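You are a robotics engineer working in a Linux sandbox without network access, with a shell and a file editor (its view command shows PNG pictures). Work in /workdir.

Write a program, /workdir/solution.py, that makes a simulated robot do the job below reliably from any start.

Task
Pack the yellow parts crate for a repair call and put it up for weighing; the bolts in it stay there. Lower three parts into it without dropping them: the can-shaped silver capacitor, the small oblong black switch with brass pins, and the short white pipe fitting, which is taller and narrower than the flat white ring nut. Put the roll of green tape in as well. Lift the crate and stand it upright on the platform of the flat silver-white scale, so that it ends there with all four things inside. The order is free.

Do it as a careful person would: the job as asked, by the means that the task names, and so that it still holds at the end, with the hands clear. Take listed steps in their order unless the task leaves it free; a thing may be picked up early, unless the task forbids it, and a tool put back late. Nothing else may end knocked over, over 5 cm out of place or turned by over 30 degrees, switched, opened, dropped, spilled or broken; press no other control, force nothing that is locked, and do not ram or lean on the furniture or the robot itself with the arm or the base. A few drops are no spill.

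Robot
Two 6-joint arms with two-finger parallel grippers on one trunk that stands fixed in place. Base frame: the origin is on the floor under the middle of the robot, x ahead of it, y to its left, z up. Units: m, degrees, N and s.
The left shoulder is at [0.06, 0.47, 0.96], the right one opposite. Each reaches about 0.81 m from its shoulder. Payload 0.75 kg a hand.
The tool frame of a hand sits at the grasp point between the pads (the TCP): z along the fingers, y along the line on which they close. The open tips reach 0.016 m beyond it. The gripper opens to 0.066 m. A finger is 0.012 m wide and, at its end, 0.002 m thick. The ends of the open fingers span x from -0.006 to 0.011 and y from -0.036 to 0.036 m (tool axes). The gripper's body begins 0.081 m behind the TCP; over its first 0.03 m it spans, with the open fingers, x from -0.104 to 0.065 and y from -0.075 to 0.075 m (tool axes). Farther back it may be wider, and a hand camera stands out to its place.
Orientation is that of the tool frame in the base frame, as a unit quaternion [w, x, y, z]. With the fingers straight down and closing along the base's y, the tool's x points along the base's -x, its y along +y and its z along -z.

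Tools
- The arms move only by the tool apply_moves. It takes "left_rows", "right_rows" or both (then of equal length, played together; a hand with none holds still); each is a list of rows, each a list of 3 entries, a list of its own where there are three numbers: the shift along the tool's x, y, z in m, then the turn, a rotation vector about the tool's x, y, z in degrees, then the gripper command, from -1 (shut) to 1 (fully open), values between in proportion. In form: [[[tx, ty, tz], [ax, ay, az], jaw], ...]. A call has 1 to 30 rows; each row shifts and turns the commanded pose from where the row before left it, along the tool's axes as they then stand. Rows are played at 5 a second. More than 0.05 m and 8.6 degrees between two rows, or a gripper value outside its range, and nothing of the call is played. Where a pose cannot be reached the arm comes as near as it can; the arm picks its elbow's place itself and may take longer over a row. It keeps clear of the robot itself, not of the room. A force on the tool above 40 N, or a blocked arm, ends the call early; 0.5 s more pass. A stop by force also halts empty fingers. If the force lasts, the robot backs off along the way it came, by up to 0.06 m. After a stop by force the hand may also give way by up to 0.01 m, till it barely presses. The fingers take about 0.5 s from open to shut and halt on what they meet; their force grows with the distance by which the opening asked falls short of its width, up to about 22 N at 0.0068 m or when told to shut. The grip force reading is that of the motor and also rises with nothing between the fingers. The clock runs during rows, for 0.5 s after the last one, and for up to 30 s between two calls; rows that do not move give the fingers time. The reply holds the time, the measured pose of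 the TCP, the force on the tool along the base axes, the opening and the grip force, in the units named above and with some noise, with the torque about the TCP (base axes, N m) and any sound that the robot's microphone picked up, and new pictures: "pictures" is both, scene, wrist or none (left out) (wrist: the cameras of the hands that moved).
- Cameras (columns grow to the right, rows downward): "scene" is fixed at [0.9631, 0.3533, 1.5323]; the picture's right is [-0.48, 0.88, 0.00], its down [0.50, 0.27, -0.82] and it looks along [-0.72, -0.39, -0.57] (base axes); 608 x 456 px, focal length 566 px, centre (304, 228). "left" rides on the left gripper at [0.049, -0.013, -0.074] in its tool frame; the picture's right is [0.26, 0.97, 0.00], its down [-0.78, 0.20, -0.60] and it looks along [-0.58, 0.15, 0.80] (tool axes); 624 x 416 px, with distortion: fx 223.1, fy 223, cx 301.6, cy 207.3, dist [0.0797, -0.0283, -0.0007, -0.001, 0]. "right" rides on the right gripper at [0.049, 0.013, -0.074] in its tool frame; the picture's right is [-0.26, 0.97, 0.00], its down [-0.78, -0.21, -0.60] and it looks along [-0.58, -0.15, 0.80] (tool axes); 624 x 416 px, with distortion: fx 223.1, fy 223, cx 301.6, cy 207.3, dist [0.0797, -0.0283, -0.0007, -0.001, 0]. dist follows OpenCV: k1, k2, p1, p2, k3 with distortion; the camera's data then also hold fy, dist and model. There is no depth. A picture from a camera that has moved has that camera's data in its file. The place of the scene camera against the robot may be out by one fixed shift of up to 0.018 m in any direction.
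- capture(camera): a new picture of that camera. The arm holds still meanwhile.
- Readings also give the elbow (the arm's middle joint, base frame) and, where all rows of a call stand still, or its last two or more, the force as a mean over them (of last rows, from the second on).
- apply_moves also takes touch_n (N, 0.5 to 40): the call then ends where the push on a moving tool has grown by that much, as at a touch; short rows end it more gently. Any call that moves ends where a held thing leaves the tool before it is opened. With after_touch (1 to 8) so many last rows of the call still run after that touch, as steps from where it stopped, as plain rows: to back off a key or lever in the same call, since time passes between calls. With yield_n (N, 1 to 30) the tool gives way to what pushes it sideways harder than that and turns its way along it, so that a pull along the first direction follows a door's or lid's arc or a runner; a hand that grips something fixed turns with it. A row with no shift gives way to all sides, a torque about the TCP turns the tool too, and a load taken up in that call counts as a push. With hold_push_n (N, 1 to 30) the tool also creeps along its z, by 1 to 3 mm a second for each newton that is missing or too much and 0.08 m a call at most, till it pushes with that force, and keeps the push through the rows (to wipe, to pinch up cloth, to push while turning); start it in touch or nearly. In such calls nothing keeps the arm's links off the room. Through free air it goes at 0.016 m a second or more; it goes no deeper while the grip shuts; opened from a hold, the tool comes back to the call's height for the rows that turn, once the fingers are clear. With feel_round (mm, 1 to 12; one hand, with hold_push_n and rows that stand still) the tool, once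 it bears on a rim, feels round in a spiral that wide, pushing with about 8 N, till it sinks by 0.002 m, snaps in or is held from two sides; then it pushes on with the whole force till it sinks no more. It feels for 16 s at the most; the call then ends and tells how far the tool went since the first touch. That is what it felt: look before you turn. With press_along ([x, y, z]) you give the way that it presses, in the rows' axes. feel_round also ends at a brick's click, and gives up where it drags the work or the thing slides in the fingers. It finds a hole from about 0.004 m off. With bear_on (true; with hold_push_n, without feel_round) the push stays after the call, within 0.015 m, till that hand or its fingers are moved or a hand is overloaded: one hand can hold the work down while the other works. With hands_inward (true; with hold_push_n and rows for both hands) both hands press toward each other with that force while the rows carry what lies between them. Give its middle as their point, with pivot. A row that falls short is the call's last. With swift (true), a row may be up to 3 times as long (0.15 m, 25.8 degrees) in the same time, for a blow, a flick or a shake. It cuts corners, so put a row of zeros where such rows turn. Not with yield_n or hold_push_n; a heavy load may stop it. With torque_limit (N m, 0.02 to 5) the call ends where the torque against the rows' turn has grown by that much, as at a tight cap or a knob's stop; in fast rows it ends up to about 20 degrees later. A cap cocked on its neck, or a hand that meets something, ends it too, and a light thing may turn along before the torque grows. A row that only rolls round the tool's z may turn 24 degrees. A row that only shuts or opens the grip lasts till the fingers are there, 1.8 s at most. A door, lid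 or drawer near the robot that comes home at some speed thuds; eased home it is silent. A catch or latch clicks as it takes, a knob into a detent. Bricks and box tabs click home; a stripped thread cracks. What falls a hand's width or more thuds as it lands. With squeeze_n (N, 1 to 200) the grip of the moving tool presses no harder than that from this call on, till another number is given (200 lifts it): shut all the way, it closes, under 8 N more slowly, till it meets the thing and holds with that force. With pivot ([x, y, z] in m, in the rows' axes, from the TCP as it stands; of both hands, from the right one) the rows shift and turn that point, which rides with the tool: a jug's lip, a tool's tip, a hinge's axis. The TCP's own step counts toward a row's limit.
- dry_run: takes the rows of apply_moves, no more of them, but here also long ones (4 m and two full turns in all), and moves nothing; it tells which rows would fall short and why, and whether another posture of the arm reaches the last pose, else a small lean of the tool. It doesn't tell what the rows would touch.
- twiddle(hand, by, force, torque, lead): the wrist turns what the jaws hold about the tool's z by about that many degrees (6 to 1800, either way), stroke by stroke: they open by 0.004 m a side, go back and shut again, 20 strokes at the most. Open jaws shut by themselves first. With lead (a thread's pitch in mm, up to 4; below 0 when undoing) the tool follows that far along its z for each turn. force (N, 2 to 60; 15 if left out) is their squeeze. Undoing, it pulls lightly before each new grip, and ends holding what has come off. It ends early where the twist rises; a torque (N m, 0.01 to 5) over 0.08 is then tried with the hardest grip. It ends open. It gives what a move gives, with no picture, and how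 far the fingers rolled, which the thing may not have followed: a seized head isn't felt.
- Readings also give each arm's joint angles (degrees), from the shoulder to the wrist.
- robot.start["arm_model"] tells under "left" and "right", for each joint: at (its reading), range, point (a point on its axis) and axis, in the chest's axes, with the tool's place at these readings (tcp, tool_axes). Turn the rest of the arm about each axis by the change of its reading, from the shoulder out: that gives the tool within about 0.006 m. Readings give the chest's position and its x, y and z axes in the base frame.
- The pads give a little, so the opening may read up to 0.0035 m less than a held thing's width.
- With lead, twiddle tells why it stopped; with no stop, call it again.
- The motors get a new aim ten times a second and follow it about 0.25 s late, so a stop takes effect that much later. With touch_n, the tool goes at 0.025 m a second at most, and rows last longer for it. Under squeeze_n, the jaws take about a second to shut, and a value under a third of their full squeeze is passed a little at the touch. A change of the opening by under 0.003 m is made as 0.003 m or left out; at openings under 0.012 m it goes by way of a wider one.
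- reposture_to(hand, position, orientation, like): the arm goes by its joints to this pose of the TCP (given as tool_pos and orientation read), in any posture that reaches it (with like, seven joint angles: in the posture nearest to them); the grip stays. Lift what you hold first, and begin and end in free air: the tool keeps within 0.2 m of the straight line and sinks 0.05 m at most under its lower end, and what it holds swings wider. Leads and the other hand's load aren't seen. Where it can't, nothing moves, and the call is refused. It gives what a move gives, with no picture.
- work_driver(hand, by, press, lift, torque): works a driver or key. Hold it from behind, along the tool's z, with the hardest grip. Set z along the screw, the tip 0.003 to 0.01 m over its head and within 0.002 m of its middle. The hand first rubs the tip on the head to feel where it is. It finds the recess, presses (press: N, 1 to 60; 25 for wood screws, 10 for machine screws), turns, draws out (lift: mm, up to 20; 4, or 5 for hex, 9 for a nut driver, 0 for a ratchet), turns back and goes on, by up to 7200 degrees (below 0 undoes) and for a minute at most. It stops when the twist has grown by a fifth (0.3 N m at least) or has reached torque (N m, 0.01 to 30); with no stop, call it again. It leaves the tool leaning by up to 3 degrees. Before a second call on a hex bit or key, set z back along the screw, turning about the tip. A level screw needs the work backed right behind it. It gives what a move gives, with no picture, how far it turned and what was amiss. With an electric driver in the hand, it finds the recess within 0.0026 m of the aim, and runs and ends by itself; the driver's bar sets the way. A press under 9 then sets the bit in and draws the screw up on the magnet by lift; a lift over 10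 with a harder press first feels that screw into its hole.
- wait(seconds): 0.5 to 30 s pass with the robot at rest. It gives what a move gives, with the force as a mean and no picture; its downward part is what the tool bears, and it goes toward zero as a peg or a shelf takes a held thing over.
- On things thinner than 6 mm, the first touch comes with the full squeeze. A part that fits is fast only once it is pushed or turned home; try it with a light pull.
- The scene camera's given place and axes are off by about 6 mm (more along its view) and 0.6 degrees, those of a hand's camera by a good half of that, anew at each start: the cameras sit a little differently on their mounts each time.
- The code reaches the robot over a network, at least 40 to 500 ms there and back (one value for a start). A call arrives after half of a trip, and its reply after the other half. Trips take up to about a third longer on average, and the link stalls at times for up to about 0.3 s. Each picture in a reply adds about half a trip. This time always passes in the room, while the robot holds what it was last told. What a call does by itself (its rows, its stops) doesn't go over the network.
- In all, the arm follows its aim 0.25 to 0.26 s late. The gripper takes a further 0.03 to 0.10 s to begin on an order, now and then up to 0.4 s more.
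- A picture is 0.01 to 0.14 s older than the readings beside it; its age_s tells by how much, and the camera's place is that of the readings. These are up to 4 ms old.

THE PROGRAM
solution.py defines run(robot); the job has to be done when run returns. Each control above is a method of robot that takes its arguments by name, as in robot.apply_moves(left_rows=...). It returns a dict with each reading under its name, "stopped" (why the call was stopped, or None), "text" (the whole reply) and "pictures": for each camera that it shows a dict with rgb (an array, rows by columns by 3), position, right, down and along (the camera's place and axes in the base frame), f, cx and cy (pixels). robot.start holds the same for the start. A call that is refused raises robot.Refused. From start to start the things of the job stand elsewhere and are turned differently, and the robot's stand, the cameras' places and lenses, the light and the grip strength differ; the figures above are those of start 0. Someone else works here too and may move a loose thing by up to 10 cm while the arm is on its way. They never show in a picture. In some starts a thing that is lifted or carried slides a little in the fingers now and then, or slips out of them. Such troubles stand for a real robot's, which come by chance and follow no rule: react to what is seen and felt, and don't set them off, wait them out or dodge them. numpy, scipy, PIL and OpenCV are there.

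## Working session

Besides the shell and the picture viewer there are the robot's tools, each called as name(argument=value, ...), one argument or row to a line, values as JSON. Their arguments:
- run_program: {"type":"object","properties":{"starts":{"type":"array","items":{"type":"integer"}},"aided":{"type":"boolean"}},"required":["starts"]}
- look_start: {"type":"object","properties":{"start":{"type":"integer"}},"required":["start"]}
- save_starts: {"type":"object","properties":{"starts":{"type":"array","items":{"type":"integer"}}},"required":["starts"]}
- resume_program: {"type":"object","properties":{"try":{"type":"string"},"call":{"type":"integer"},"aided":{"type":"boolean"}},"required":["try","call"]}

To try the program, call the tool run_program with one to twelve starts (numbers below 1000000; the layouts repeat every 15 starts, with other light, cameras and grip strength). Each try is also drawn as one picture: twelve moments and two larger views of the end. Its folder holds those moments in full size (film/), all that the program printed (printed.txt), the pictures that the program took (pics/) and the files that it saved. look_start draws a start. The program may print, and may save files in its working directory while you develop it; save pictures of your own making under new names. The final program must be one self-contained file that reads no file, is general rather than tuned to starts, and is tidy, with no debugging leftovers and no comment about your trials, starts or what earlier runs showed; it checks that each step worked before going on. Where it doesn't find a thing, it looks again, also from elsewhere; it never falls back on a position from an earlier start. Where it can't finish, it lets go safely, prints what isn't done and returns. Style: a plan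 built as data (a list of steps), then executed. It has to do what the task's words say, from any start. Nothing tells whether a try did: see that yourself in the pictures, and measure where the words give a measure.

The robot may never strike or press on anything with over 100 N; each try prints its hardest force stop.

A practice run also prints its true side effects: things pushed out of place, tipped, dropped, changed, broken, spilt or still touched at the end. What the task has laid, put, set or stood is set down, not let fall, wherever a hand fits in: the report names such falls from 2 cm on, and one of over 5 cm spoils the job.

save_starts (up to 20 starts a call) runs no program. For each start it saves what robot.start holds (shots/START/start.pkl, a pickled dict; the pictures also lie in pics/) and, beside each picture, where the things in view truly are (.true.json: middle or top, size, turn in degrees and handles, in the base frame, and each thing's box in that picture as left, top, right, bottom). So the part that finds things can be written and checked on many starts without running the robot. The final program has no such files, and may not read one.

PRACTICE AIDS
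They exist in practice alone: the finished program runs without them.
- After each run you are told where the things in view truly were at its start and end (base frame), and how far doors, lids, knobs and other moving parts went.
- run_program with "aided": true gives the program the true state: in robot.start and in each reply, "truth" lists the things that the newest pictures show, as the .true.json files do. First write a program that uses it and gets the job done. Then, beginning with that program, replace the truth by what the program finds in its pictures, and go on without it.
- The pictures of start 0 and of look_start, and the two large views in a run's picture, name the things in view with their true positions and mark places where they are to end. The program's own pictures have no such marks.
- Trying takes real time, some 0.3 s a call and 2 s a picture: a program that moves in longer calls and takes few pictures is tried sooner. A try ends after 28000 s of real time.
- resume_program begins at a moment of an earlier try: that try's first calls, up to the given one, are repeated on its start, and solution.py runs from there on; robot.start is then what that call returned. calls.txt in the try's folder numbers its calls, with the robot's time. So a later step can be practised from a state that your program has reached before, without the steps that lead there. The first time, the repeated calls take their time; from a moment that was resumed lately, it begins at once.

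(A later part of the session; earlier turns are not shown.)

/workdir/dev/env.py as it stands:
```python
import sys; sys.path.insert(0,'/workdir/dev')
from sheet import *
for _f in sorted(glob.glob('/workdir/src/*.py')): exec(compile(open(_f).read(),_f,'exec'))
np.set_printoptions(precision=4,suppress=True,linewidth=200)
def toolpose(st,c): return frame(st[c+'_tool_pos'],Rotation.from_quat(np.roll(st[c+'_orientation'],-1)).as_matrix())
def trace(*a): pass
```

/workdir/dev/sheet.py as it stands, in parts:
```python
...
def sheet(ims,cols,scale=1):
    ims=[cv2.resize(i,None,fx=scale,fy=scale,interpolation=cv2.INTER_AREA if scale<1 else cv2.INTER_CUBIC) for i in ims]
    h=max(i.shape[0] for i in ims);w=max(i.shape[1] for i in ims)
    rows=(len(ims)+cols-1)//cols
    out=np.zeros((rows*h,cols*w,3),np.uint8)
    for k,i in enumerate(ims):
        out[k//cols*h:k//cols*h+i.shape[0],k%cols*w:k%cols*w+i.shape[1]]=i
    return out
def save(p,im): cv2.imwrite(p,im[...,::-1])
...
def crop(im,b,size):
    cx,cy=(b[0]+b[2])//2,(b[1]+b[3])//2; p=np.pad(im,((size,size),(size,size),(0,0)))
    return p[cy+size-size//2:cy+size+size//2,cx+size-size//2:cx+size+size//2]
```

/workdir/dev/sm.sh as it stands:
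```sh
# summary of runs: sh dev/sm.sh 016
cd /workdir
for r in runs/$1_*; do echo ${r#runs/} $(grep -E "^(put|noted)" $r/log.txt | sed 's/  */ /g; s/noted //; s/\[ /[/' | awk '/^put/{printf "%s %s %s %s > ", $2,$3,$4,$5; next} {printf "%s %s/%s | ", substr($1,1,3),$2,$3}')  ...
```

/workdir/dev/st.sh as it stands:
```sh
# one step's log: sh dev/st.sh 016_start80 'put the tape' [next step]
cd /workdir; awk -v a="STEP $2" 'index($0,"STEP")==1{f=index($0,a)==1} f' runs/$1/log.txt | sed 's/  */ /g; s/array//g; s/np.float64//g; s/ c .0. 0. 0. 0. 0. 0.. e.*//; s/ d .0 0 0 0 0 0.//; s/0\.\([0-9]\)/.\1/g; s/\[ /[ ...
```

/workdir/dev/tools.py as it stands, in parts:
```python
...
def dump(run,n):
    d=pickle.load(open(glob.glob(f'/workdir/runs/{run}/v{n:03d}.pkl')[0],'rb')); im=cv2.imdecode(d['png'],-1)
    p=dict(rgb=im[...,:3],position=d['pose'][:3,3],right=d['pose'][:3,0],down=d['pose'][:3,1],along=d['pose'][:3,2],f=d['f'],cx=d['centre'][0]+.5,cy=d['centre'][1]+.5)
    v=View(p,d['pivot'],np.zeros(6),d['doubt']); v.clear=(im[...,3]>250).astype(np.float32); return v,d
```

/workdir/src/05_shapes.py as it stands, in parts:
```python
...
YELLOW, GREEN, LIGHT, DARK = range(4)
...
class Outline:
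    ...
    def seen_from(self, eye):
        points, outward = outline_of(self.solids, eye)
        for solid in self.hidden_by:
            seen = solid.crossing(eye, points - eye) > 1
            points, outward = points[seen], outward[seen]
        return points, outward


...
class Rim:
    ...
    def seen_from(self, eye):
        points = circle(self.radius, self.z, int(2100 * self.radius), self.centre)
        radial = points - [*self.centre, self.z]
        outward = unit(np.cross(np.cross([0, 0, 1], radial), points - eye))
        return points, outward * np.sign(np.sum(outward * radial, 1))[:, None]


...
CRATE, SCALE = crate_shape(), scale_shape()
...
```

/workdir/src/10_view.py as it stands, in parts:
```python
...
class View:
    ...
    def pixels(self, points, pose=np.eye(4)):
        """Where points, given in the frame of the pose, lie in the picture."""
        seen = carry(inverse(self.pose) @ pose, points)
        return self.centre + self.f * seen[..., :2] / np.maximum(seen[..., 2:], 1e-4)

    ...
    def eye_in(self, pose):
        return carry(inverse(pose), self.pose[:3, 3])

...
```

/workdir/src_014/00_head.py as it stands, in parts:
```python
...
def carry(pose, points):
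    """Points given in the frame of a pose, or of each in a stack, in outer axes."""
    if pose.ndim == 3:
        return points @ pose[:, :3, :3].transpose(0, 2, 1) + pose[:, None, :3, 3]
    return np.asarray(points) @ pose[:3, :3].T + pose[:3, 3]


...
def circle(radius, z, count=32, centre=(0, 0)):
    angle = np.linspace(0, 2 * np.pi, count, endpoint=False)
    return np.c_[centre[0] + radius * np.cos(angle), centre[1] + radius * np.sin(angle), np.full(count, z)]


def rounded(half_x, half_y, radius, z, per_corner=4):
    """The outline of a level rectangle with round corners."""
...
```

run_program(
  starts=[80,76,64,66,69,70,71,73,74,95],
)

```text
start 80: the program ran to its end; ended at 265 s after 124 calls; force stops 0; side effects: none; picture: runs/016_start80/film.png
truly, at the start (base frame, m): run capacitor middle [0.402, 0.085, 0.909], turned 65.0 degrees; parts bin middle [0.37, -0.1, 0.922], turned 0.0 degrees; pressure switch middle [0.534, 0.169, 0.873], turned 12.0 degrees; union tailpiece middle [0.427, -0.294, 0.881], turned -42.0 degrees; insulating tape middle [0.311, -0.398, 0.869], turned 48.0 degrees; kitchen scale pan top [0.55, -0.082, 0.878], turned 0.0 degrees; hex bolt middle [0.343, -0.165, 0.869], turned -18.0 degrees; hex bolt middle [0.346, -0.126, 0.869], turned 2.0 degrees; hex bolt middle [0.402, -0.172, 0.869], turned -4.0 degrees; hex bolt middle [0.392, -0.122, 0.869], turned 2.0 degrees; hex bolt middle [0.341, -0.077, 0.869], turned -10.0 degrees; hex bolt middle [0.397, -0.084, 0.869], turned -5.0 degrees; hex bolt middle [0.34, -0.037, 0.869], turned 13.0 degrees; hex bolt middle [0.395, -0.035, 0.869], turned 24.0 degrees; long nut driver middle [0.548, 0.387, 0.871], turned -90.0 degrees; kitchen scale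 middle [0.55, -0.1, 0.869], turned 0.0 degrees
truly, at the end (base frame, m): run capacitor middle [0.545, -0.004, 0.931], turned 17.0 degrees; parts bin middle [0.55, -0.043, 0.94], turned 1.0 degrees; pressure switch middle [0.578, -0.089, 0.895], turned 9.0 degrees; union tailpiece middle [0.521, -0.12, 0.918], turned -32.0 degrees; insulating tape middle [0.58, -0.079, 0.917], turned 49.0 degrees; long nut driver middle [0.548, 0.387, 0.871], turned -90.0 degrees; steel parts dish middle [0.45, 0.74, 0.881], turned -90.0 degrees; hex bolt middle [0.514, -0.115, 0.887], turned -29.0 degrees; kitchen scale tare button middle [0.598, -0.19, 0.879], slid to -0.0 (shut 0.0, open 0.002); pump seal plate middle [0.678, -0.345, 0.894], turned -105.0 degrees; rubber mallet middle [0.65, 0.67, 0.889], turned -86.0 degrees
truly, parts that move: kitchen scale tare button slides from 0 (shut) to 2 (open) mm: -0 at the start, -0 to -0 on the way, -0 at the end; shaft seal box lid turns from 0 (shut) to 150 (open) degrees: -0 at the start, -0 to -0 on the way, -0 at the end
The packed crate stands on the scale.

start 76: the program ran to its end; ended at 318 s after 142 calls; force stops 0; side effects: none; picture: runs/016_start76/film.png
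truly, at the start (base frame, m): run capacitor middle [0.415, 0.216, 0.909], turned -41.0 degrees; parts bin middle [0.352, -0.032, 0.922], turned -4.0 degrees; pressure switch middle [0.492, 0.162, 0.873], turned 111.0 degrees; union tailpiece middle [0.472, -0.382, 0.881], turned 125.0 degrees; insulating tape middle [0.337, -0.36, 0.869], turned -178.0 degrees; kitchen scale pan top [0.55, -0.032, 0.878], turned 0.0 degrees; hex bolt middle [0.32, -0.095, 0.869], turned -22.0 degrees; hex bolt middle [0.326, -0.056, 0.869], turned -2.0 degrees; hex bolt middle [0.378, -0.106, 0.869], turned -8.0 degrees; hex bolt middle [0.373, -0.056, 0.869], turned -2.0 degrees; hex bolt middle [0.325, -0.007, 0.869], turned -14.0 degrees; hex bolt middle [0.38, -0.018, 0.869], turned -9.0 degrees; hex bolt middle [0.327, 0.033, 0.869], turned 8.0 degrees; hex bolt middle [0.382, 0.031, 0.869], turned 20.0 degrees; long nut driver middle [0.548, 0.437, 0.871], turned -90.0 degrees; kitchen scale middle [0.55, -0.05, 0.869], turned 0.0 degrees
truly, at the end (base frame, m): run capacitor middle [0.501, -0.015, 0.905], turned 131.0 degrees; parts bin middle [0.529, -0.025, 0.94], turned -9.0 degrees; pressure switch middle [0.543, -0.037, 0.895], turned -170.0 degrees; union tailpiece middle [0.52, -0.087, 0.918], turned 112.0 degrees; insulating tape middle [0.547, -0.105, 0.891], turned -178.0 degrees; kitchen scale pan top [0.55, -0.032, 0.878], turned 0.0 degrees; long nut driver middle [0.548, 0.437, 0.871], turned -90.0 degrees; hex bolt middle [0.491, -0.086, 0.887], turned -27.0 degrees
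truly, parts that move: kitchen scale tare button slides from 0 (shut) to 2 (open) mm: -0 at the start, -0 to -0 on the way, -0 at the end; shaft seal box lid turns from 0 (shut) to 150 (open) degrees: -0 at the start, -0 to -0 on the way, -0 at the end; repair kit box lid turns from 0 (shut) to 150 (open) degrees: -0 at the start, -0 to -0 on the way, -0 at the end; bearing box lid turns from 0 (shut) to 150 (open) degrees: -0 at the start, -0 to -0 on the way, -0 at the end; upper puller jaw turns from -6 (shut) to 28 (open) degrees: 19.3 at the start, 19.3 to 19.3 on the way, 19.3 at the end; front puller jaw turns from -6 (shut) to 28 (open) degrees: -1.2 at the start, -1.2 to -1.2 on the way, -1.2 at the end; puller spindle slides from -60 (shut) to 2 (open) mm: 0 at the start, 0 to 0 on the way, 0 at the end; puller screw turns from -14400 (shut) to 480 (open) degrees: -0 at the start, -0 to -0 on the way, -0 at the end
The packed crate stands on the scale.

start 64: the program ran to its end; ended at 324 s after 132 calls; force stops 0; side effects: none; picture: runs/016_start64/film.png
truly, at the start (base frame, m): run capacitor middle [0.278, 0.246, 0.909], turned 154.0 degrees; parts bin middle [0.32, -0.05, 0.922], turned 0.0 degrees; pressure switch middle [0.426, 0.161, 0.873], turned -151.0 degrees; union tailpiece middle [0.395, -0.343, 0.881], turned -66.0 degrees; insulating tape middle [0.292, -0.289, 0.869], turned -70.0 degrees; kitchen scale pan top [0.5, -0.032, 0.878], turned 0.0 degrees; hex bolt middle [0.293, -0.116, 0.869], turned -18.0 degrees; hex bolt middle [0.351, -0.122, 0.869], turned -4.0 degrees; hex bolt middle [0.296, -0.076, 0.869], turned 2.0 degrees; hex bolt middle [0.342, -0.073, 0.869], turned 2.0 degrees; hex bolt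 middle [0.291, -0.027, 0.869], turned -10.0 degrees; hex bolt middle [0.347, -0.034, 0.869], turned -5.0 degrees; long nut driver middle [0.498, 0.437, 0.871], turned -90.0 degrees; hex bolt middle [0.29, 0.013, 0.869], turned 13.0 degrees; hex bolt middle [0.345, 0.015, 0.869], turned 24.0 degrees; kitchen scale middle [0.5, -0.05, 0.869], turned 0.0 degrees
truly, at the end (base frame, m): run capacitor middle [0.497, 0.061, 0.934], turned -118.0 degrees; parts bin middle [0.48, -0.022, 0.94], turned -10.0 degrees; pressure switch middle [0.503, -0.021, 0.898], turned -13.0 degrees; union tailpiece middle [0.474, -0.065, 0.914], turned -54.0 degrees; insulating tape middle [0.497, -0.1, 0.891], turned -79.0 degrees; kitchen scale pan top [0.5, -0.032, 0.878], turned 0.0 degrees; pump seal plate middle [0.628, -0.295, 0.894], turned -105.0 degrees; hex bolt middle [0.442, -0.082, 0.887], turned -28.0 degrees
truly, parts that move: kitchen scale tare button slides from 0 (shut) to 2 (open) mm: -0 at the start, -0 to -0 on the way, -0 at the end
TROUBLE put the switch into the crate: the switch is not where it was
The packed crate stands on the scale.

start 66: the program ran to its end; ended at 299 s after 135 calls; force stops 0; side effects: none; picture: runs/016_start66/film.png
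truly, at the start (base frame, m): run capacitor middle [0.255, 0.208, 0.909], turned 31.0 degrees; parts bin middle [0.311, -0.046, 0.922], turned -172.0 degrees; pressure switch middle [0.373, 0.236, 0.873], turned 35.0 degrees; union tailpiece middle [0.454, -0.276, 0.881], turned -166.0 degrees; insulating tape middle [0.31, -0.271, 0.869], turned 75.0 degrees; kitchen scale pan top [0.5, -0.032, 0.878], turned 0.0 degrees; hex bolt middle [0.296, -0.114, 0.869], turned -148.0 degrees; hex bolt middle [0.287, -0.066, 0.869], turned -176.0 degrees; hex bolt middle [0.35, -0.104, 0.869], turned -159.0 degrees; hex bolt middle [0.343, -0.064, 0.869], turned 179.0 degrees; hex bolt middle [0.286, -0.027, 0.869], turned -170.0 degrees; hex bolt middle [0.331, -0.017, 0.869], turned -169.0 degrees; hex bolt middle [0.269, 0.021, 0.869], turned -175.0 degrees; hex bolt middle [0.328, 0.023, 0.869], turned 171.0 degrees; long nut driver middle [0.498, 0.437, 0.871], turned -90.0 degrees; kitchen scale middle [0.5, -0.05, 0.869], turned 0.0 degrees
truly, at the end (base frame, m): run capacitor middle [0.532, 0.05, 0.931], turned 19.0 degrees; parts bin middle [0.477, -0.026, 0.94], turned 168.0 degrees; pressure switch middle [0.499, -0.005, 0.904], turned 168.0 degrees; union tailpiece middle [0.464, -0.076, 0.917], turned 163.0 degrees; insulating tape middle [0.501, -0.063, 0.899], turned 55.0 degrees; long nut driver middle [0.498, 0.437, 0.871], turned -90.0 degrees; hex bolt middle [0.43, -0.09, 0.887], turned -169.0 degrees; pump seal plate middle [0.628, -0.295, 0.894], turned -105.0 degrees; rubber mallet middle [0.6, 0.72, 0.889], turned -86.0 degrees; kitchen scale tare button middle [0.555, -0.136, 0.879], slid to -0.0 (shut 0.0, open 0.002)
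truly, parts that move: kitchen scale tare button slides from 0 (shut) to 2 (open) mm: -0 at the start, -0 to -0 on the way, -0 at the end; upper puller jaw turns from -6 (shut) to 28 (open) degrees: 19.3 at the start, 19.3 to 19.3 on the way, 19.3 at the end; front puller jaw turns from -6 (shut) to 28 (open) degrees: -1.2 at the start, -1.2 to -1.2 on the way, -1.2 at the end
TROUBLE put the tape into the crate: the tape is not where it was
The packed crate stands on the scale.

start 69: the program ran to its end; ended at 287 s after 128 calls; force stops 0; side effects: none; picture: runs/016_start69/film.png
truly, at the start (base frame, m): run capacitor middle [0.457, 0.288, 0.909], turned -81.0 degrees; parts bin middle [0.355, -0.02, 0.922], turned -168.0 degrees; pressure switch middle [0.543, 0.196, 0.873], turned -5.0 degrees; union tailpiece middle [0.468, -0.264, 0.881], turned 164.0 degrees; insulating tape middle [0.359, -0.247, 0.869], turned -141.0 degrees; kitchen scale pan top [0.55, 0.018, 0.878], turned 0.0 degrees; hex bolt middle [0.344, -0.089, 0.869], turned -144.0 degrees; hex bolt middle [0.309, 0.044, 0.869], turned -172.0 degrees; hex bolt middle [0.332, -0.042, 0.869], turned -173.0 degrees; hex bolt middle [0.329, -0.003, 0.869], turned -166.0 degrees; hex bolt middle [0.368, 0.05, 0.869], turned 174.0 degrees; hex bolt middle [0.397, -0.075, 0.869], turned -155.0 degrees; hex bolt middle [0.388, -0.037, 0.869], turned -178.0 degrees; hex bolt middle [0.373, 0.01, 0.869], turned -166.0 degrees; kitchen scale middle [0.55, 0.0, 0.869], turned 0.0 degrees; kitchen scale tare button middle [0.605, -0.086, 0.879], slid to -0.0 (shut 0.0, open 0.002)
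truly, at the end (base frame, m): run capacitor middle [0.553, 0.09, 0.902], turned -66.0 degrees; parts bin middle [0.53, 0.023, 0.94], turned 171.0 degrees; pressure switch middle [0.555, 0.028, 0.899], turned 0.0 degrees; union tailpiece middle [0.494, -0.012, 0.914], turned 144.0 degrees; insulating tape middle [0.548, -0.02, 0.899], turned -153.0 degrees; long nut driver middle [0.548, 0.487, 0.871], turned -90.0 degrees; hex bolt middle [0.502, 0.103, 0.887], turned 174.0 degrees
truly, parts that move: kitchen scale tare button slides from 0 (shut) to 2 (open) mm: -0 at the start, -0 to -0 on the way, -0 at the end; shaft seal box lid turns from 0 (shut) to 150 (open) degrees: -0 at the start, -0 to -0 on the way, -0 at the end; repair kit box lid turns from 0 (shut) to 150 (open) degrees: -0 at the start, -0 to -0 on the way, -0 at the end; bearing box lid turns from 0 (shut) to 150 (open) degrees: -0 at the start, -0 to -0 on the way, -0 at the end; upper puller jaw turns from -6 (shut) to 28 (open) degrees: 19.3 at the start, 19.3 to 19.3 on the way, 19.3 at the end; front puller jaw turns from -6 (shut) to 28 (open) degrees: -1.2 at the start, -1.2 to -1.2 on the way, -1.2 at the end; puller spindle slides from -60 (shut) to 2 (open) mm: 0 at the start, 0 to 0 on the way, 0 at the end
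The packed crate stands on the scale.

start 70: the program ran to its end; ended at 262 s after 120 calls; force stops 0; side effects: none; picture: runs/016_start70/film.png
truly, at the start (base frame, m): run capacitor middle [0.338, 0.171, 0.909], turned 85.0 degrees; parts bin middle [0.373, -0.055, 0.922], turned -178.0 degrees; pressure switch middle [0.584, 0.145, 0.873], turned -37.0 degrees; union tailpiece middle [0.436, -0.258, 0.881], turned -141.0 degrees; insulating tape middle [0.32, -0.263, 0.869], turned -166.0 degrees; kitchen scale pan top [0.55, -0.032, 0.878], turned 0.0 degrees; hex bolt middle [0.35, -0.121, 0.869], turned -154.0 degrees; hex bolt middle [0.347, -0.072, 0.869], turned 177.0 degrees; hex bolt middle [0.35, -0.033, 0.869], turned -176.0 degrees; hex bolt middle [0.405, -0.117, 0.869], turned -166.0 degrees; hex bolt middle [0.402, -0.077, 0.869], turned 172.0 degrees; hex bolt middle [0.339, 0.016, 0.869], turned 178.0 degrees; hex bolt middle [0.396, -0.028, 0.869], turned -176.0 degrees; long nut driver middle [0.548, 0.437, 0.871], turned -90.0 degrees; kitchen scale middle [0.55, -0.05, 0.869], turned 0.0 degrees
truly, at the end (base frame, m): run capacitor middle [0.549, 0.062, 0.931], turned 164.0 degrees; parts bin middle [0.533, -0.025, 0.94], turned 171.0 degrees; pressure switch middle [0.565, 0.013, 0.899], turned -6.0 degrees; union tailpiece middle [0.505, -0.095, 0.914], turned 130.0 degrees; insulating tape middle [0.557, -0.065, 0.899], turned 161.0 degrees; long nut driver middle [0.548, 0.437, 0.871], turned -90.0 degrees; hex bolt middle [0.475, -0.084, 0.887], turned -155.0 degrees
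truly, parts that move: kitchen scale tare button slides from 0 (shut) to 2 (open) mm: -0 at the start, -0 to -0 on the way, -0 at the end; shaft seal box lid turns from 0 (shut) to 150 (open) degrees: -0 at the start, -0 to -0 on the way, -0 at the end; repair kit box lid turns from 0 (shut) to 150 (open) degrees: -0 at the start, -0 to -0 on the way, -0 at the end; bearing box lid turns from 0 (shut) to 150 (open) degrees: -0 at the start, -0 to -0 on the way, -0 at the end; front puller jaw turns from -6 (shut) to 28 (open) degrees: -1.2 at the start, -1.2 to -1.2 on the way, -1.2 at the end; upper puller jaw turns from -6 (shut) to 28 (open) degrees: 19.3 at the start, 19.3 to 19.3 on the way, 19.3 at the end
The packed crate stands on the scale.

start 71: the program ran to its end; ended at 270 s after 123 calls; force stops 0; side effects: none; picture: runs/016_start71/film.png
truly, at the start (base frame, m): run capacitor middle [0.367, 0.295, 0.909], turned 30.0 degrees; parts bin middle [0.354, -0.03, 0.922], turned -180.0 degrees; pressure switch middle [0.521, 0.244, 0.873], turned -104.0 degrees; union tailpiece middle [0.478, -0.228, 0.881], turned -58.0 degrees; insulating tape middle [0.358, -0.322, 0.869], turned -21.0 degrees; kitchen scale pan top [0.55, 0.018, 0.878], turned 0.0 degrees; hex bolt middle [0.329, -0.095, 0.869], turned -156.0 degrees; hex bolt middle [0.327, -0.046, 0.869], turned 175.0 degrees; hex bolt middle [0.384, -0.093, 0.869], turned -167.0 degrees; hex bolt middle [0.332, -0.008, 0.869], turned -178.0 degrees; hex bolt middle [0.383, -0.053, 0.869], turned 170.0 degrees; hex bolt middle [0.378, -0.004, 0.869], turned -177.0 degrees; hex bolt middle [0.322, 0.042, 0.869], turned 176.0 degrees; long nut driver middle [0.548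, 0.487, 0.871], turned -90.0 degrees; kitchen scale middle [0.55, 0.0, 0.869], turned 0.0 degrees
truly, at the end (base frame, m): run capacitor middle [0.55, 0.108, 0.931], turned 114.0 degrees; parts bin middle [0.535, 0.02, 0.94], turned 170.0 degrees; pressure switch middle [0.545, 0.026, 0.895], turned 174.0 degrees; union tailpiece middle [0.501, -0.017, 0.914], turned -77.0 degrees; insulating tape middle [0.549, -0.028, 0.897], turned -33.0 degrees; long nut driver middle [0.548, 0.487, 0.871], turned -90.0 degrees
truly, parts that move: kitchen scale tare button slides from 0 (shut) to 2 (open) mm: -0 at the start, -0 to -0 on the way, -0 at the end; shaft seal box lid turns from 0 (shut) to 150 (open) degrees: -0 at the start, -0 to -0 on the way, -0 at the end; repair kit box lid turns from 0 (shut) to 150 (open) degrees: -0 at the start, -0 to -0 on the way, -0 at the end
The packed crate stands on the scale.

start 73: the program ran to its end; ended at 268 s after 125 calls; force stops 0; side effects: none; picture: runs/016_start73/film.png
truly, at the start (base frame, m): run capacitor middle [0.478, 0.193, 0.909], turned 39.0 degrees; parts bin middle [0.364, -0.001, 0.922], turned 0.0 degrees; pressure switch middle [0.406, 0.309, 0.873], turned 151.0 degrees; union tailpiece middle [0.505, -0.163, 0.881], turned -179.0 degrees; insulating tape middle [0.348, -0.175, 0.869], turned 120.0 degrees; kitchen scale pan top [0.55, 0.018, 0.878], turned 0.0 degrees; hex bolt middle [0.334, 0.061, 0.869], turned 13.0 degrees; hex bolt middle [0.337, -0.067, 0.869], turned -18.0 degrees; hex bolt middle [0.335, 0.022, 0.869], turned -10.0 degrees; hex bolt middle [0.34, -0.027, 0.869], turned 3.0 degrees; hex bolt middle [0.389, 0.064, 0.869], turned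 24.0 degrees; hex bolt middle [0.396, -0.073, 0.869], turned -4.0 degrees; hex bolt middle [0.386, -0.023, 0.869], turned 2.0 degrees; hex bolt middle [0.39, 0.015, 0.869], turned -5.0 degrees; kitchen scale middle [0.55, 0.0, 0.869], turned 0.0 degrees; kitchen scale tare button middle [0.605, -0.086, 0.879], slid to -0.0 (shut 0.0, open 0.002)
truly, at the end (base frame, m): run capacitor middle [0.544, 0.106, 0.931], turned 141.0 degrees; parts bin middle [0.532, 0.022, 0.94], turned -10.0 degrees; pressure switch middle [0.54, 0.026, 0.9], turned 180.0 degrees; union tailpiece middle [0.491, -0.047, 0.915], turned -158.0 degrees; insulating tape middle [0.533, -0.026, 0.897], turned 99.0 degrees; kitchen scale pan top [0.55, 0.018, 0.878], turned 0.0 degrees; long nut driver middle [0.548, 0.487, 0.871], turned -90.0 degrees; hex bolt middle [0.513, 0.089, 0.887], turned 3.0 degrees
truly, parts that move: kitchen scale tare button slides from 0 (shut) to 2 (open) mm: -0 at the start, -0 to -0 on the way, -0 at the end; shaft seal box lid turns from 0 (shut) to 150 (open) degrees: -0 at the start, -0 to -0 on the way, -0 at the end
The packed crate stands on the scale.

start 74: the program ran to its end; ended at 270 s after 129 calls; force stops 0; side effects: none; picture: runs/016_start74/film.png
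truly, at the start (base frame, m): run capacitor middle [0.312, 0.302, 0.909], turned 123.0 degrees; parts bin middle [0.351, -0.021, 0.922], turned 166.0 degrees; pressure switch middle [0.41, 0.183, 0.873], turned 33.0 degrees; union tailpiece middle [0.456, -0.317, 0.881], turned 46.0 degrees; insulating tape middle [0.344, -0.24, 0.869], turned 154.0 degrees; kitchen scale pan top [0.55, 0.018, 0.878], turned 0.0 degrees; hex bolt middle [0.312, -0.078, 0.869], turned -170.0 degrees; hex bolt middle [0.337, 0.056, 0.869], turned 163.0 degrees; hex bolt middle [0.321, -0.031, 0.869], turned 162.0 degrees; hex bolt middle [0.365, -0.089, 0.869], turned 179.0 degrees; hex bolt middle [0.373, -0.05, 0.869], turned 157.0 degrees; hex bolt middle [0.335, 0.006, 0.869], turned 168.0 degrees; hex bolt middle [0.393, 0.036, 0.869], turned 149.0 degrees; hex bolt middle [0.38, -0.001, 0.869], turned 169.0 degrees; kitchen scale middle [0.55, 0.0, 0.869], turned 0.0 degrees
truly, at the end (base frame, m): run capacitor middle [0.553, 0.111, 0.935], turned -156.0 degrees; parts bin middle [0.535, 0.023, 0.94], turned 170.0 degrees; pressure switch middle [0.56, 0.029, 0.899], turned -7.0 degrees; union tailpiece middle [0.496, -0.022, 0.915], turned 48.0 degrees; insulating tape middle [0.544, -0.019, 0.897], turned 147.0 degrees; long nut driver middle [0.548, 0.487, 0.871], turned -90.0 degrees
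truly, parts that move: kitchen scale tare button slides from 0 (shut) to 2 (open) mm: -0 at the start, -0 to -0 on the way, -0 at the end; upper puller jaw turns from -6 (shut) to 28 (open) degrees: 19.3 at the start, 19.3 to 19.3 on the way, 19.3 at the end; front puller jaw turns from -6 (shut) to 28 (open) degrees: -1.2 at the start, -1.2 to -1.2 on the way, -1.2 at the end; puller spindle slides from -60 (shut) to 2 (open) mm: 0 at the start, 0 to 0 on the way, 0 at the end
The packed crate stands on the scale.

start 95: the program ran to its end; ended at 294 s after 119 calls; force stops 0; side effects: none; picture: runs/016_start95/film.png
truly, at the start (base frame, m): run capacitor middle [0.402, 0.085, 0.909], turned 65.0 degrees; parts bin middle [0.37, -0.1, 0.922], turned 0.0 degrees; pressure switch middle [0.534, 0.169, 0.873], turned 12.0 degrees; union tailpiece middle [0.427, -0.294, 0.881], turned -42.0 degrees; insulating tape middle [0.311, -0.398, 0.869], turned 48.0 degrees; kitchen scale pan top [0.55, -0.082, 0.878], turned 0.0 degrees; hex bolt middle [0.343, -0.165, 0.869], turned -18.0 degrees; hex bolt middle [0.346, -0.126, 0.869], turned 2.0 degrees; hex bolt middle [0.402, -0.172, 0.869], turned -4.0 degrees; hex bolt middle [0.392, -0.122, 0.869], turned 2.0 degrees; hex bolt middle [0.341, -0.077, 0.869], turned -10.0 degrees; hex bolt middle [0.397, -0.084, 0.869], turned -5.0 degrees; hex bolt middle [0.34, -0.037, 0.869], turned 13.0 degrees; hex bolt middle [0.395, -0.035, 0.869], turned 24.0 degrees; long nut driver middle [0.548, 0.387, 0.871], turned -90.0 degrees; kitchen scale middle [0.55, -0.1, 0.869], turned 0.0 degrees
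truly, at the end (base frame, m): run capacitor middle [0.547, -0.013, 0.931], turned 19.0 degrees; parts bin middle [0.551, -0.053, 0.94], turned 0.0 degrees; pressure switch middle [0.569, -0.065, 0.898], turned -1.0 degrees; union tailpiece middle [0.544, -0.127, 0.919], turned -79.0 degrees; insulating tape middle [0.58, -0.126, 0.895], turned 59.0 degrees; kitchen scale pan top [0.55, -0.082, 0.878], turned 0.0 degrees; long nut driver middle [0.548, 0.387, 0.871], turned -90.0 degrees; hex bolt middle [0.524, -0.118, 0.887], turned -18.0 degrees; pump seal plate middle [0.678, -0.345, 0.894], turned -105.0 degrees
truly, parts that move: kitchen scale tare button slides from 0 (shut) to 2 (open) mm: -0 at the start, -0 to -0 on the way, -0 at the end; shaft seal box lid turns from 0 (shut) to 150 (open) degrees: -0 at the start, -0 to -0 on the way, -0 at the end
The packed crate stands on the scale.
```

```bash
cd /workdir; sh dev/sm.sh 016; sh dev/st.sh 016_start80 'stand'; sh dev/st.sh 016_start95 'stand' | tail -16
```

```text
016_start64 11.4 [15. 12. 22.] > swi 0/9 | 3.2 [27. -70. 13.] > tap 0/6 | 14.3 [-0. 81. 5.] > cap 0/5 | 12.1 [7. -70. 29.] > fit 0/23 | carry 2 [-17.6 8.9 0. 0. 0. -10.2] 7.4
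016_start66 0.4 [-19. -21. 13.] > swi 0/8 | 6.9 [-26. 35. 18.] > tap 0/6 | 12.4 [-35. -86. 13.] > cap 0/0 | 14.8 [-8. 47. 33.] > fit 2/33 | carry 3 [-23.8 5.7 0. 0. 0. 167.4] 16.8
016_start69 1.0 [-18. -23. 14.] > swi 0/4 | 7.3 [-29. 37. 19.] > tap 0/3 | 11.7 [1. -87. 4.] > cap 1/7 | 15.2 [-9. 43. 32.] > fit 0/25 | carry 4 [-20.8 5.7 0. 0. 0. 170.3] 9.2
016_start70 11.4 [-17. -26. 22.] > swi 0/9 | 0.3 [-31. 40. 13.] > tap 0/4 | 10.3 [-0. -86. 4.] > cap 0/1 | 14.8 [-19. 56. 32.] > fit 2/6 | carry 4 [-16.8 5.3 0. 0. 0. 171.2] 3.7
016_start71 0.7 [-17. -17. 13.] > swi 0/11 | 12.1 [-22. 45. 23.] > tap 0/7 | 13.1 [0. -84. 13.] > cap 0/2 | 12.0 [6. 53. 30.] > fit 0/29 | carry 3 [-15. 2.6 0. 0. 0. 169.8] 3.8
016_start73 0.9 [18. 13. 13.] > swi 0/7 | 14.0 [-4. -54. 21.] > tap 0/4 | 11.2 [1. 85. 4.] > cap 0/0 | 11.2 [-14. -61. 31.] > fit 2/4 | carry 3 [-18.9 3.5 0. 0. 0. -10.6] 8.5
016_start74 2.6 [-19. -20. 15.] > swi 0/14 | 9.0 [-21. 40. 20.] > tap 0/5 | 12.3 [-0. -87. 4.] > cap 0/14 | 12.1 [0. 54. 30.] > fit 0/13 | carry 4 [-15.4 4.9 0. 0. 0. 170. ] 4.3
016_start76 1.1 [16. 11. 13.] > swi 0/6 | 3.8 [32. -72. 13.] > tap 0/4 | 16.1 [-4. 48. 13.] > cap 1/1 | 10.2 [11. -69. 25.] > fit 0/21 | carry 2 [-19.6 5.2 0. 0. 0. -9.5] 7.5
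016_start80 33.1 [18. -35. 28.] > swi 0/11 | 14.1 [29. -36. 35.] > tap 0/4 | 11.3 [-6. 44. 4.] > cap 0/0 | 20.6 [13. -52. 44.] > fit 2/3 | carry 4 [ 1.3 38.3 0. 0. 0. 0.6] 16.4
016_start95 20.4 [15. -25. 22.] > swi 0/15 | 12.0 [20. -74. 17.] > tap 0/5 | 12.9 [-4. 45. 4.] > cap 0/0 | 11.3 [1. -71. 29.] > fit 0/5 | carry 3 [ 2. 29.5 0. 0. 0. 0.5] 7.5
STEP stand the crate on the scale
 42 watch .98/.83/1 [.369 -.104 .86 ] 0
 43 watch .99/.83/1 [.369 -.104 .86 ] -1 d [0 1 0 0 0 0]
 44 scale .99/1.00/1 [.549 -.109 .86 ] 0
in place? [-179.4 -13.7 -18. 0. 0. -.2] 15.7
pinch 9.1 [0. .03] [((.058), 35), ((-.058), 35)]
 45 watch 1.00/.84/1 [.369 -.105 .86 ] -1
 46 crate .75/.38/1 [.369 -.105 .86 ] -1 c [-3.8 -.3 -4. -.7 -1.3 -.9] e [2.7 -5.5 -5.1 3.6 -1.5 -.2]
 47 crate .79/.49/1 [.369 -.105 .86 ] -1 c [-2.9 1.7 -4.1 -.4 -.5 -.2] e [-.9 -2.2 -.9 -1.1 -1.2 -1.7]
 48 watch 1.00/.75/1 [.369 -.105 .86 ] -1
gaps [.0028, .0028]
hands [([-.8, -.1, -4.3, .3, .6, .6]), ([-.6, -.4, -4.3, -.3, .4, -.8])] [.0026, .0026]
hands [([-1.1, .1, -0. , .3, .7, -.1]), ([-1.5, .2, .4, -.4, .8, .2])] [.0026, .0026]
 49 watch 1.00/.77/1 [.363 -.063 .904] -1 d [-2 -3 0 -1 2 0]
 50 scale .96/1.00/1 [.549 -.109 .86 ] 0
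crate off [-4.8 -3. -1.1 -.9 2.5 -.4]
hands [([-.7, .6, -.2, -0. , 0. , -.2]), ([-.5, .4, .3, -.1, 0. , -.1])] [.0026, .0026]
 51 watch .99/.77/1 [.367 -.059 .905] 0 d [0 1 0 0 1 0]
 52 scale .98/1.00/1 [.549 -.109 .86 ] 0
crate off [-1.1 1.1 -.2 .1 .6 .1]
hands [([2.5, -1.1, 1.8, -0. , -.3, -.1]), ([3.1, -2.2, .1, .4, -.1, -.2])] [.0026, .0026]
 53 watch .95/.50/1 [.55 -.067 .907] 1 d [-2 -5 1 2 1 1]
crate off [.9 -6.3 2. 2.4 1.1 1.1]
hands [([.4, .2, -3. , .4, .4, .2]), ([-.7, -.1, -3. , -.5, .6, .2])] [.0026, .0026]
 54 watch .99/.51/1 [.546 -.061 .901] 0 d [-2 0 0 2 1 0]
crate off [-3.1 .1 -4. 2.2 1.6 .7]
hands [([3. , 2. , 14.2, -1.2, -.6, .7]), ([3.3, .7, 1.1, 1.1, -.9, -.5])] [.0028, .0028]
 55 watch 1.00/.52/1 [.55 -.062 .888] 0 d [0 -2 0 -1 0 0]
 56 watch 1.00/.78/1 [.55 -.053 .878] 0 d [0 9 0 0 0 0]
 57 watch 1.00/.77/1 [.55 -.052 .878] 0 d [0 1 0 2 0 0]
in place? [1.3 38.3 0. 0. 0. .6] 16.4
The packed crate stands on the scale.
 49 watch .98/.83/1 [.359 -.045 .903] 0 d [-5 2 1 0 5 0]
 50 scale .93/1.00/1 [.549 -.097 .86 ] 0
crate off [-7.1 3.1 -2.5 0. 5.6 -.2]
hands [([-.4, 1.2, .3, -.1, -.3, -.2]), ([-0. , .1, 1.2, .2, -.2, .3])] [.0027, .0026]
 51 watch .99/.84/1 [.366 -.048 .906] 0 d [-1 0 0 0 2 0]
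 52 scale .92/1.00/1 [.549 -.097 .86 ] 0
crate off [-.9 .2 1.1 -.2 1.6 .1]
hands [([1.5, .2, 1.8, -.3, .2, .4]), ([2.1, -.7, -1.1, .2, .3, -.1])] [.0026, .0027]
 53 watch .93/.48/1 [.552 -.048 .904] 0 d [1 1 -1 1 -1 0]
crate off [2.7 .8 -.8 1.2 -1.1 .2]
hands [([2.2, -.4, 11.1, -.5, -.3, .1]), ([1.1, -1. , 1.3, .8, -.6, -.4])] [.0027, .0027]
 54 watch .94/.45/1 [.552 -.048 .884] -1 d [-2 1 -2 0 1 -1]
 55 watch .97/.65/1 [.551 -.05 .878] 0 d [-1 -1 0 0 0 1]
 56 watch .96/.65/1 [.552 -.049 .878] 0 d [0 1 0 1 0 0]
in place? [2. 29.5 0. 0. 0. .5] 7.5
The packed crate stands on the scale.
```

```bash
cd /workdir/dev && export OPENBLAS_NUM_THREADS=1 && cat > t37.py <<'EOF'
from tools import *
ims=[]; r=sys.argv[1]; ns=[int(x) for x in sys.argv[2].split(',')]
S=dump(r,int(sys.argv[3]))[1]['found']
for n in ns:
    v,d=dump(r,n); im=cv2.resize(v.rgb.clip(0,255).astype(np.uint8),None,fx=3,fy=3,interpolation=cv2.INTER_CUBIC)
    for sh,P,c in ((CRATE,d['found'],(255,0,0)),(SCALE,S,(0,0,255))):
        U=(v.pixels(sh.seen_from(v.eye_in(P))[0],P)+.5)*3-.5
        for u in U: cv2.circle(im,tuple(u.round().astype(int)),1,c,-1)
    c=((v.pixels(np.array([[0,0.03,0.04]]),S)[0])*3).astype(int); im=crop(im,[*c,*c],640).copy(); cv2.putText(im,str(n),(2,14),0,.5,(0,255,255),1); ims.append(im)
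save('a.png',sheet(ims,3,1))
EOF
python3 t37.py 016_start80 51,53,54,55,57 52 && echo ok
```

```text
ok
```

View /workdir/dev/a.png

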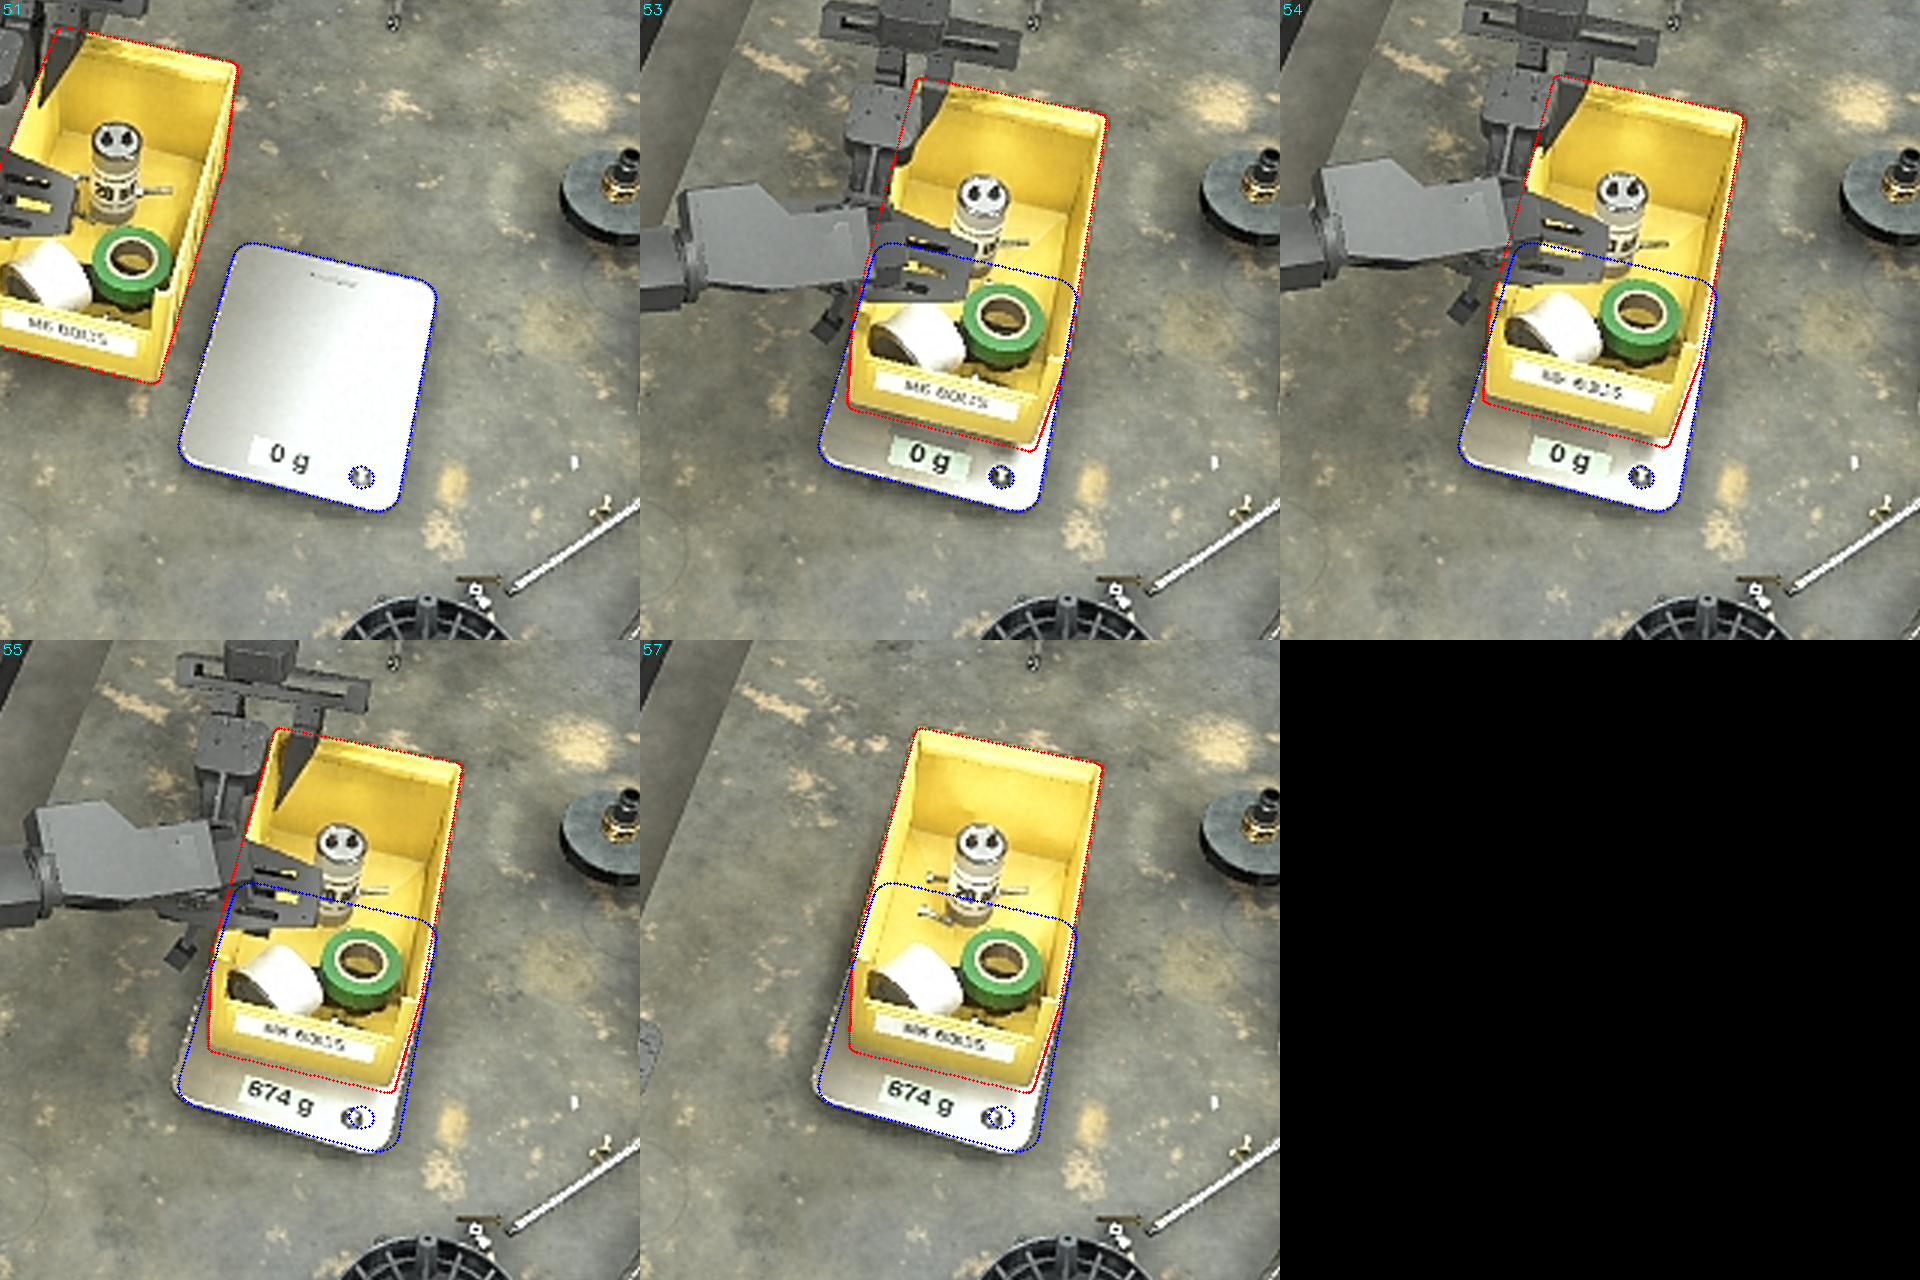

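```bash
cd /workdir/dev && export OPENBLAS_NUM_THREADS=1 && cat > t38.py <<'EOF'
from tools import *
rows=[]
for r,n in (('015_start65',60),('015_start65',68),('016_start80',53),('015_start61',51),('015_start68',55),('015_start72',52)):
    v,d=dump(r,n); P=d['found']
    foot=carry(P,rounded(.072,.115,.006,0)); U=v.pixels(foot); k=np.argsort(-U[:,1])[:8]; c=U[k].mean(0).astype(int)
    sm=cv2.GaussianBlur(v.rgb,(0,0),.6); R,G,B=np.moveaxis(sm,-1,0)
    y0=(np.minimum(R,1.15*G)-B)/50
    lay=[v.rgb,np.dstack([v.tones[...,YELLOW]*70+20]*3),np.dstack([y0*70+20]*3)]
    rows.append(np.vstack([cv2.resize(crop(x.clip(0,255).astype(np.uint8),[*c,*c],100)[25:80],None,fx=4,fy=4,interpolation=cv2.INTER_CUBIC) for x in lay]))
save('a.png',sheet(rows,3,1))
EOF
python3 t38.py && echo ok
```

```text
ok
```

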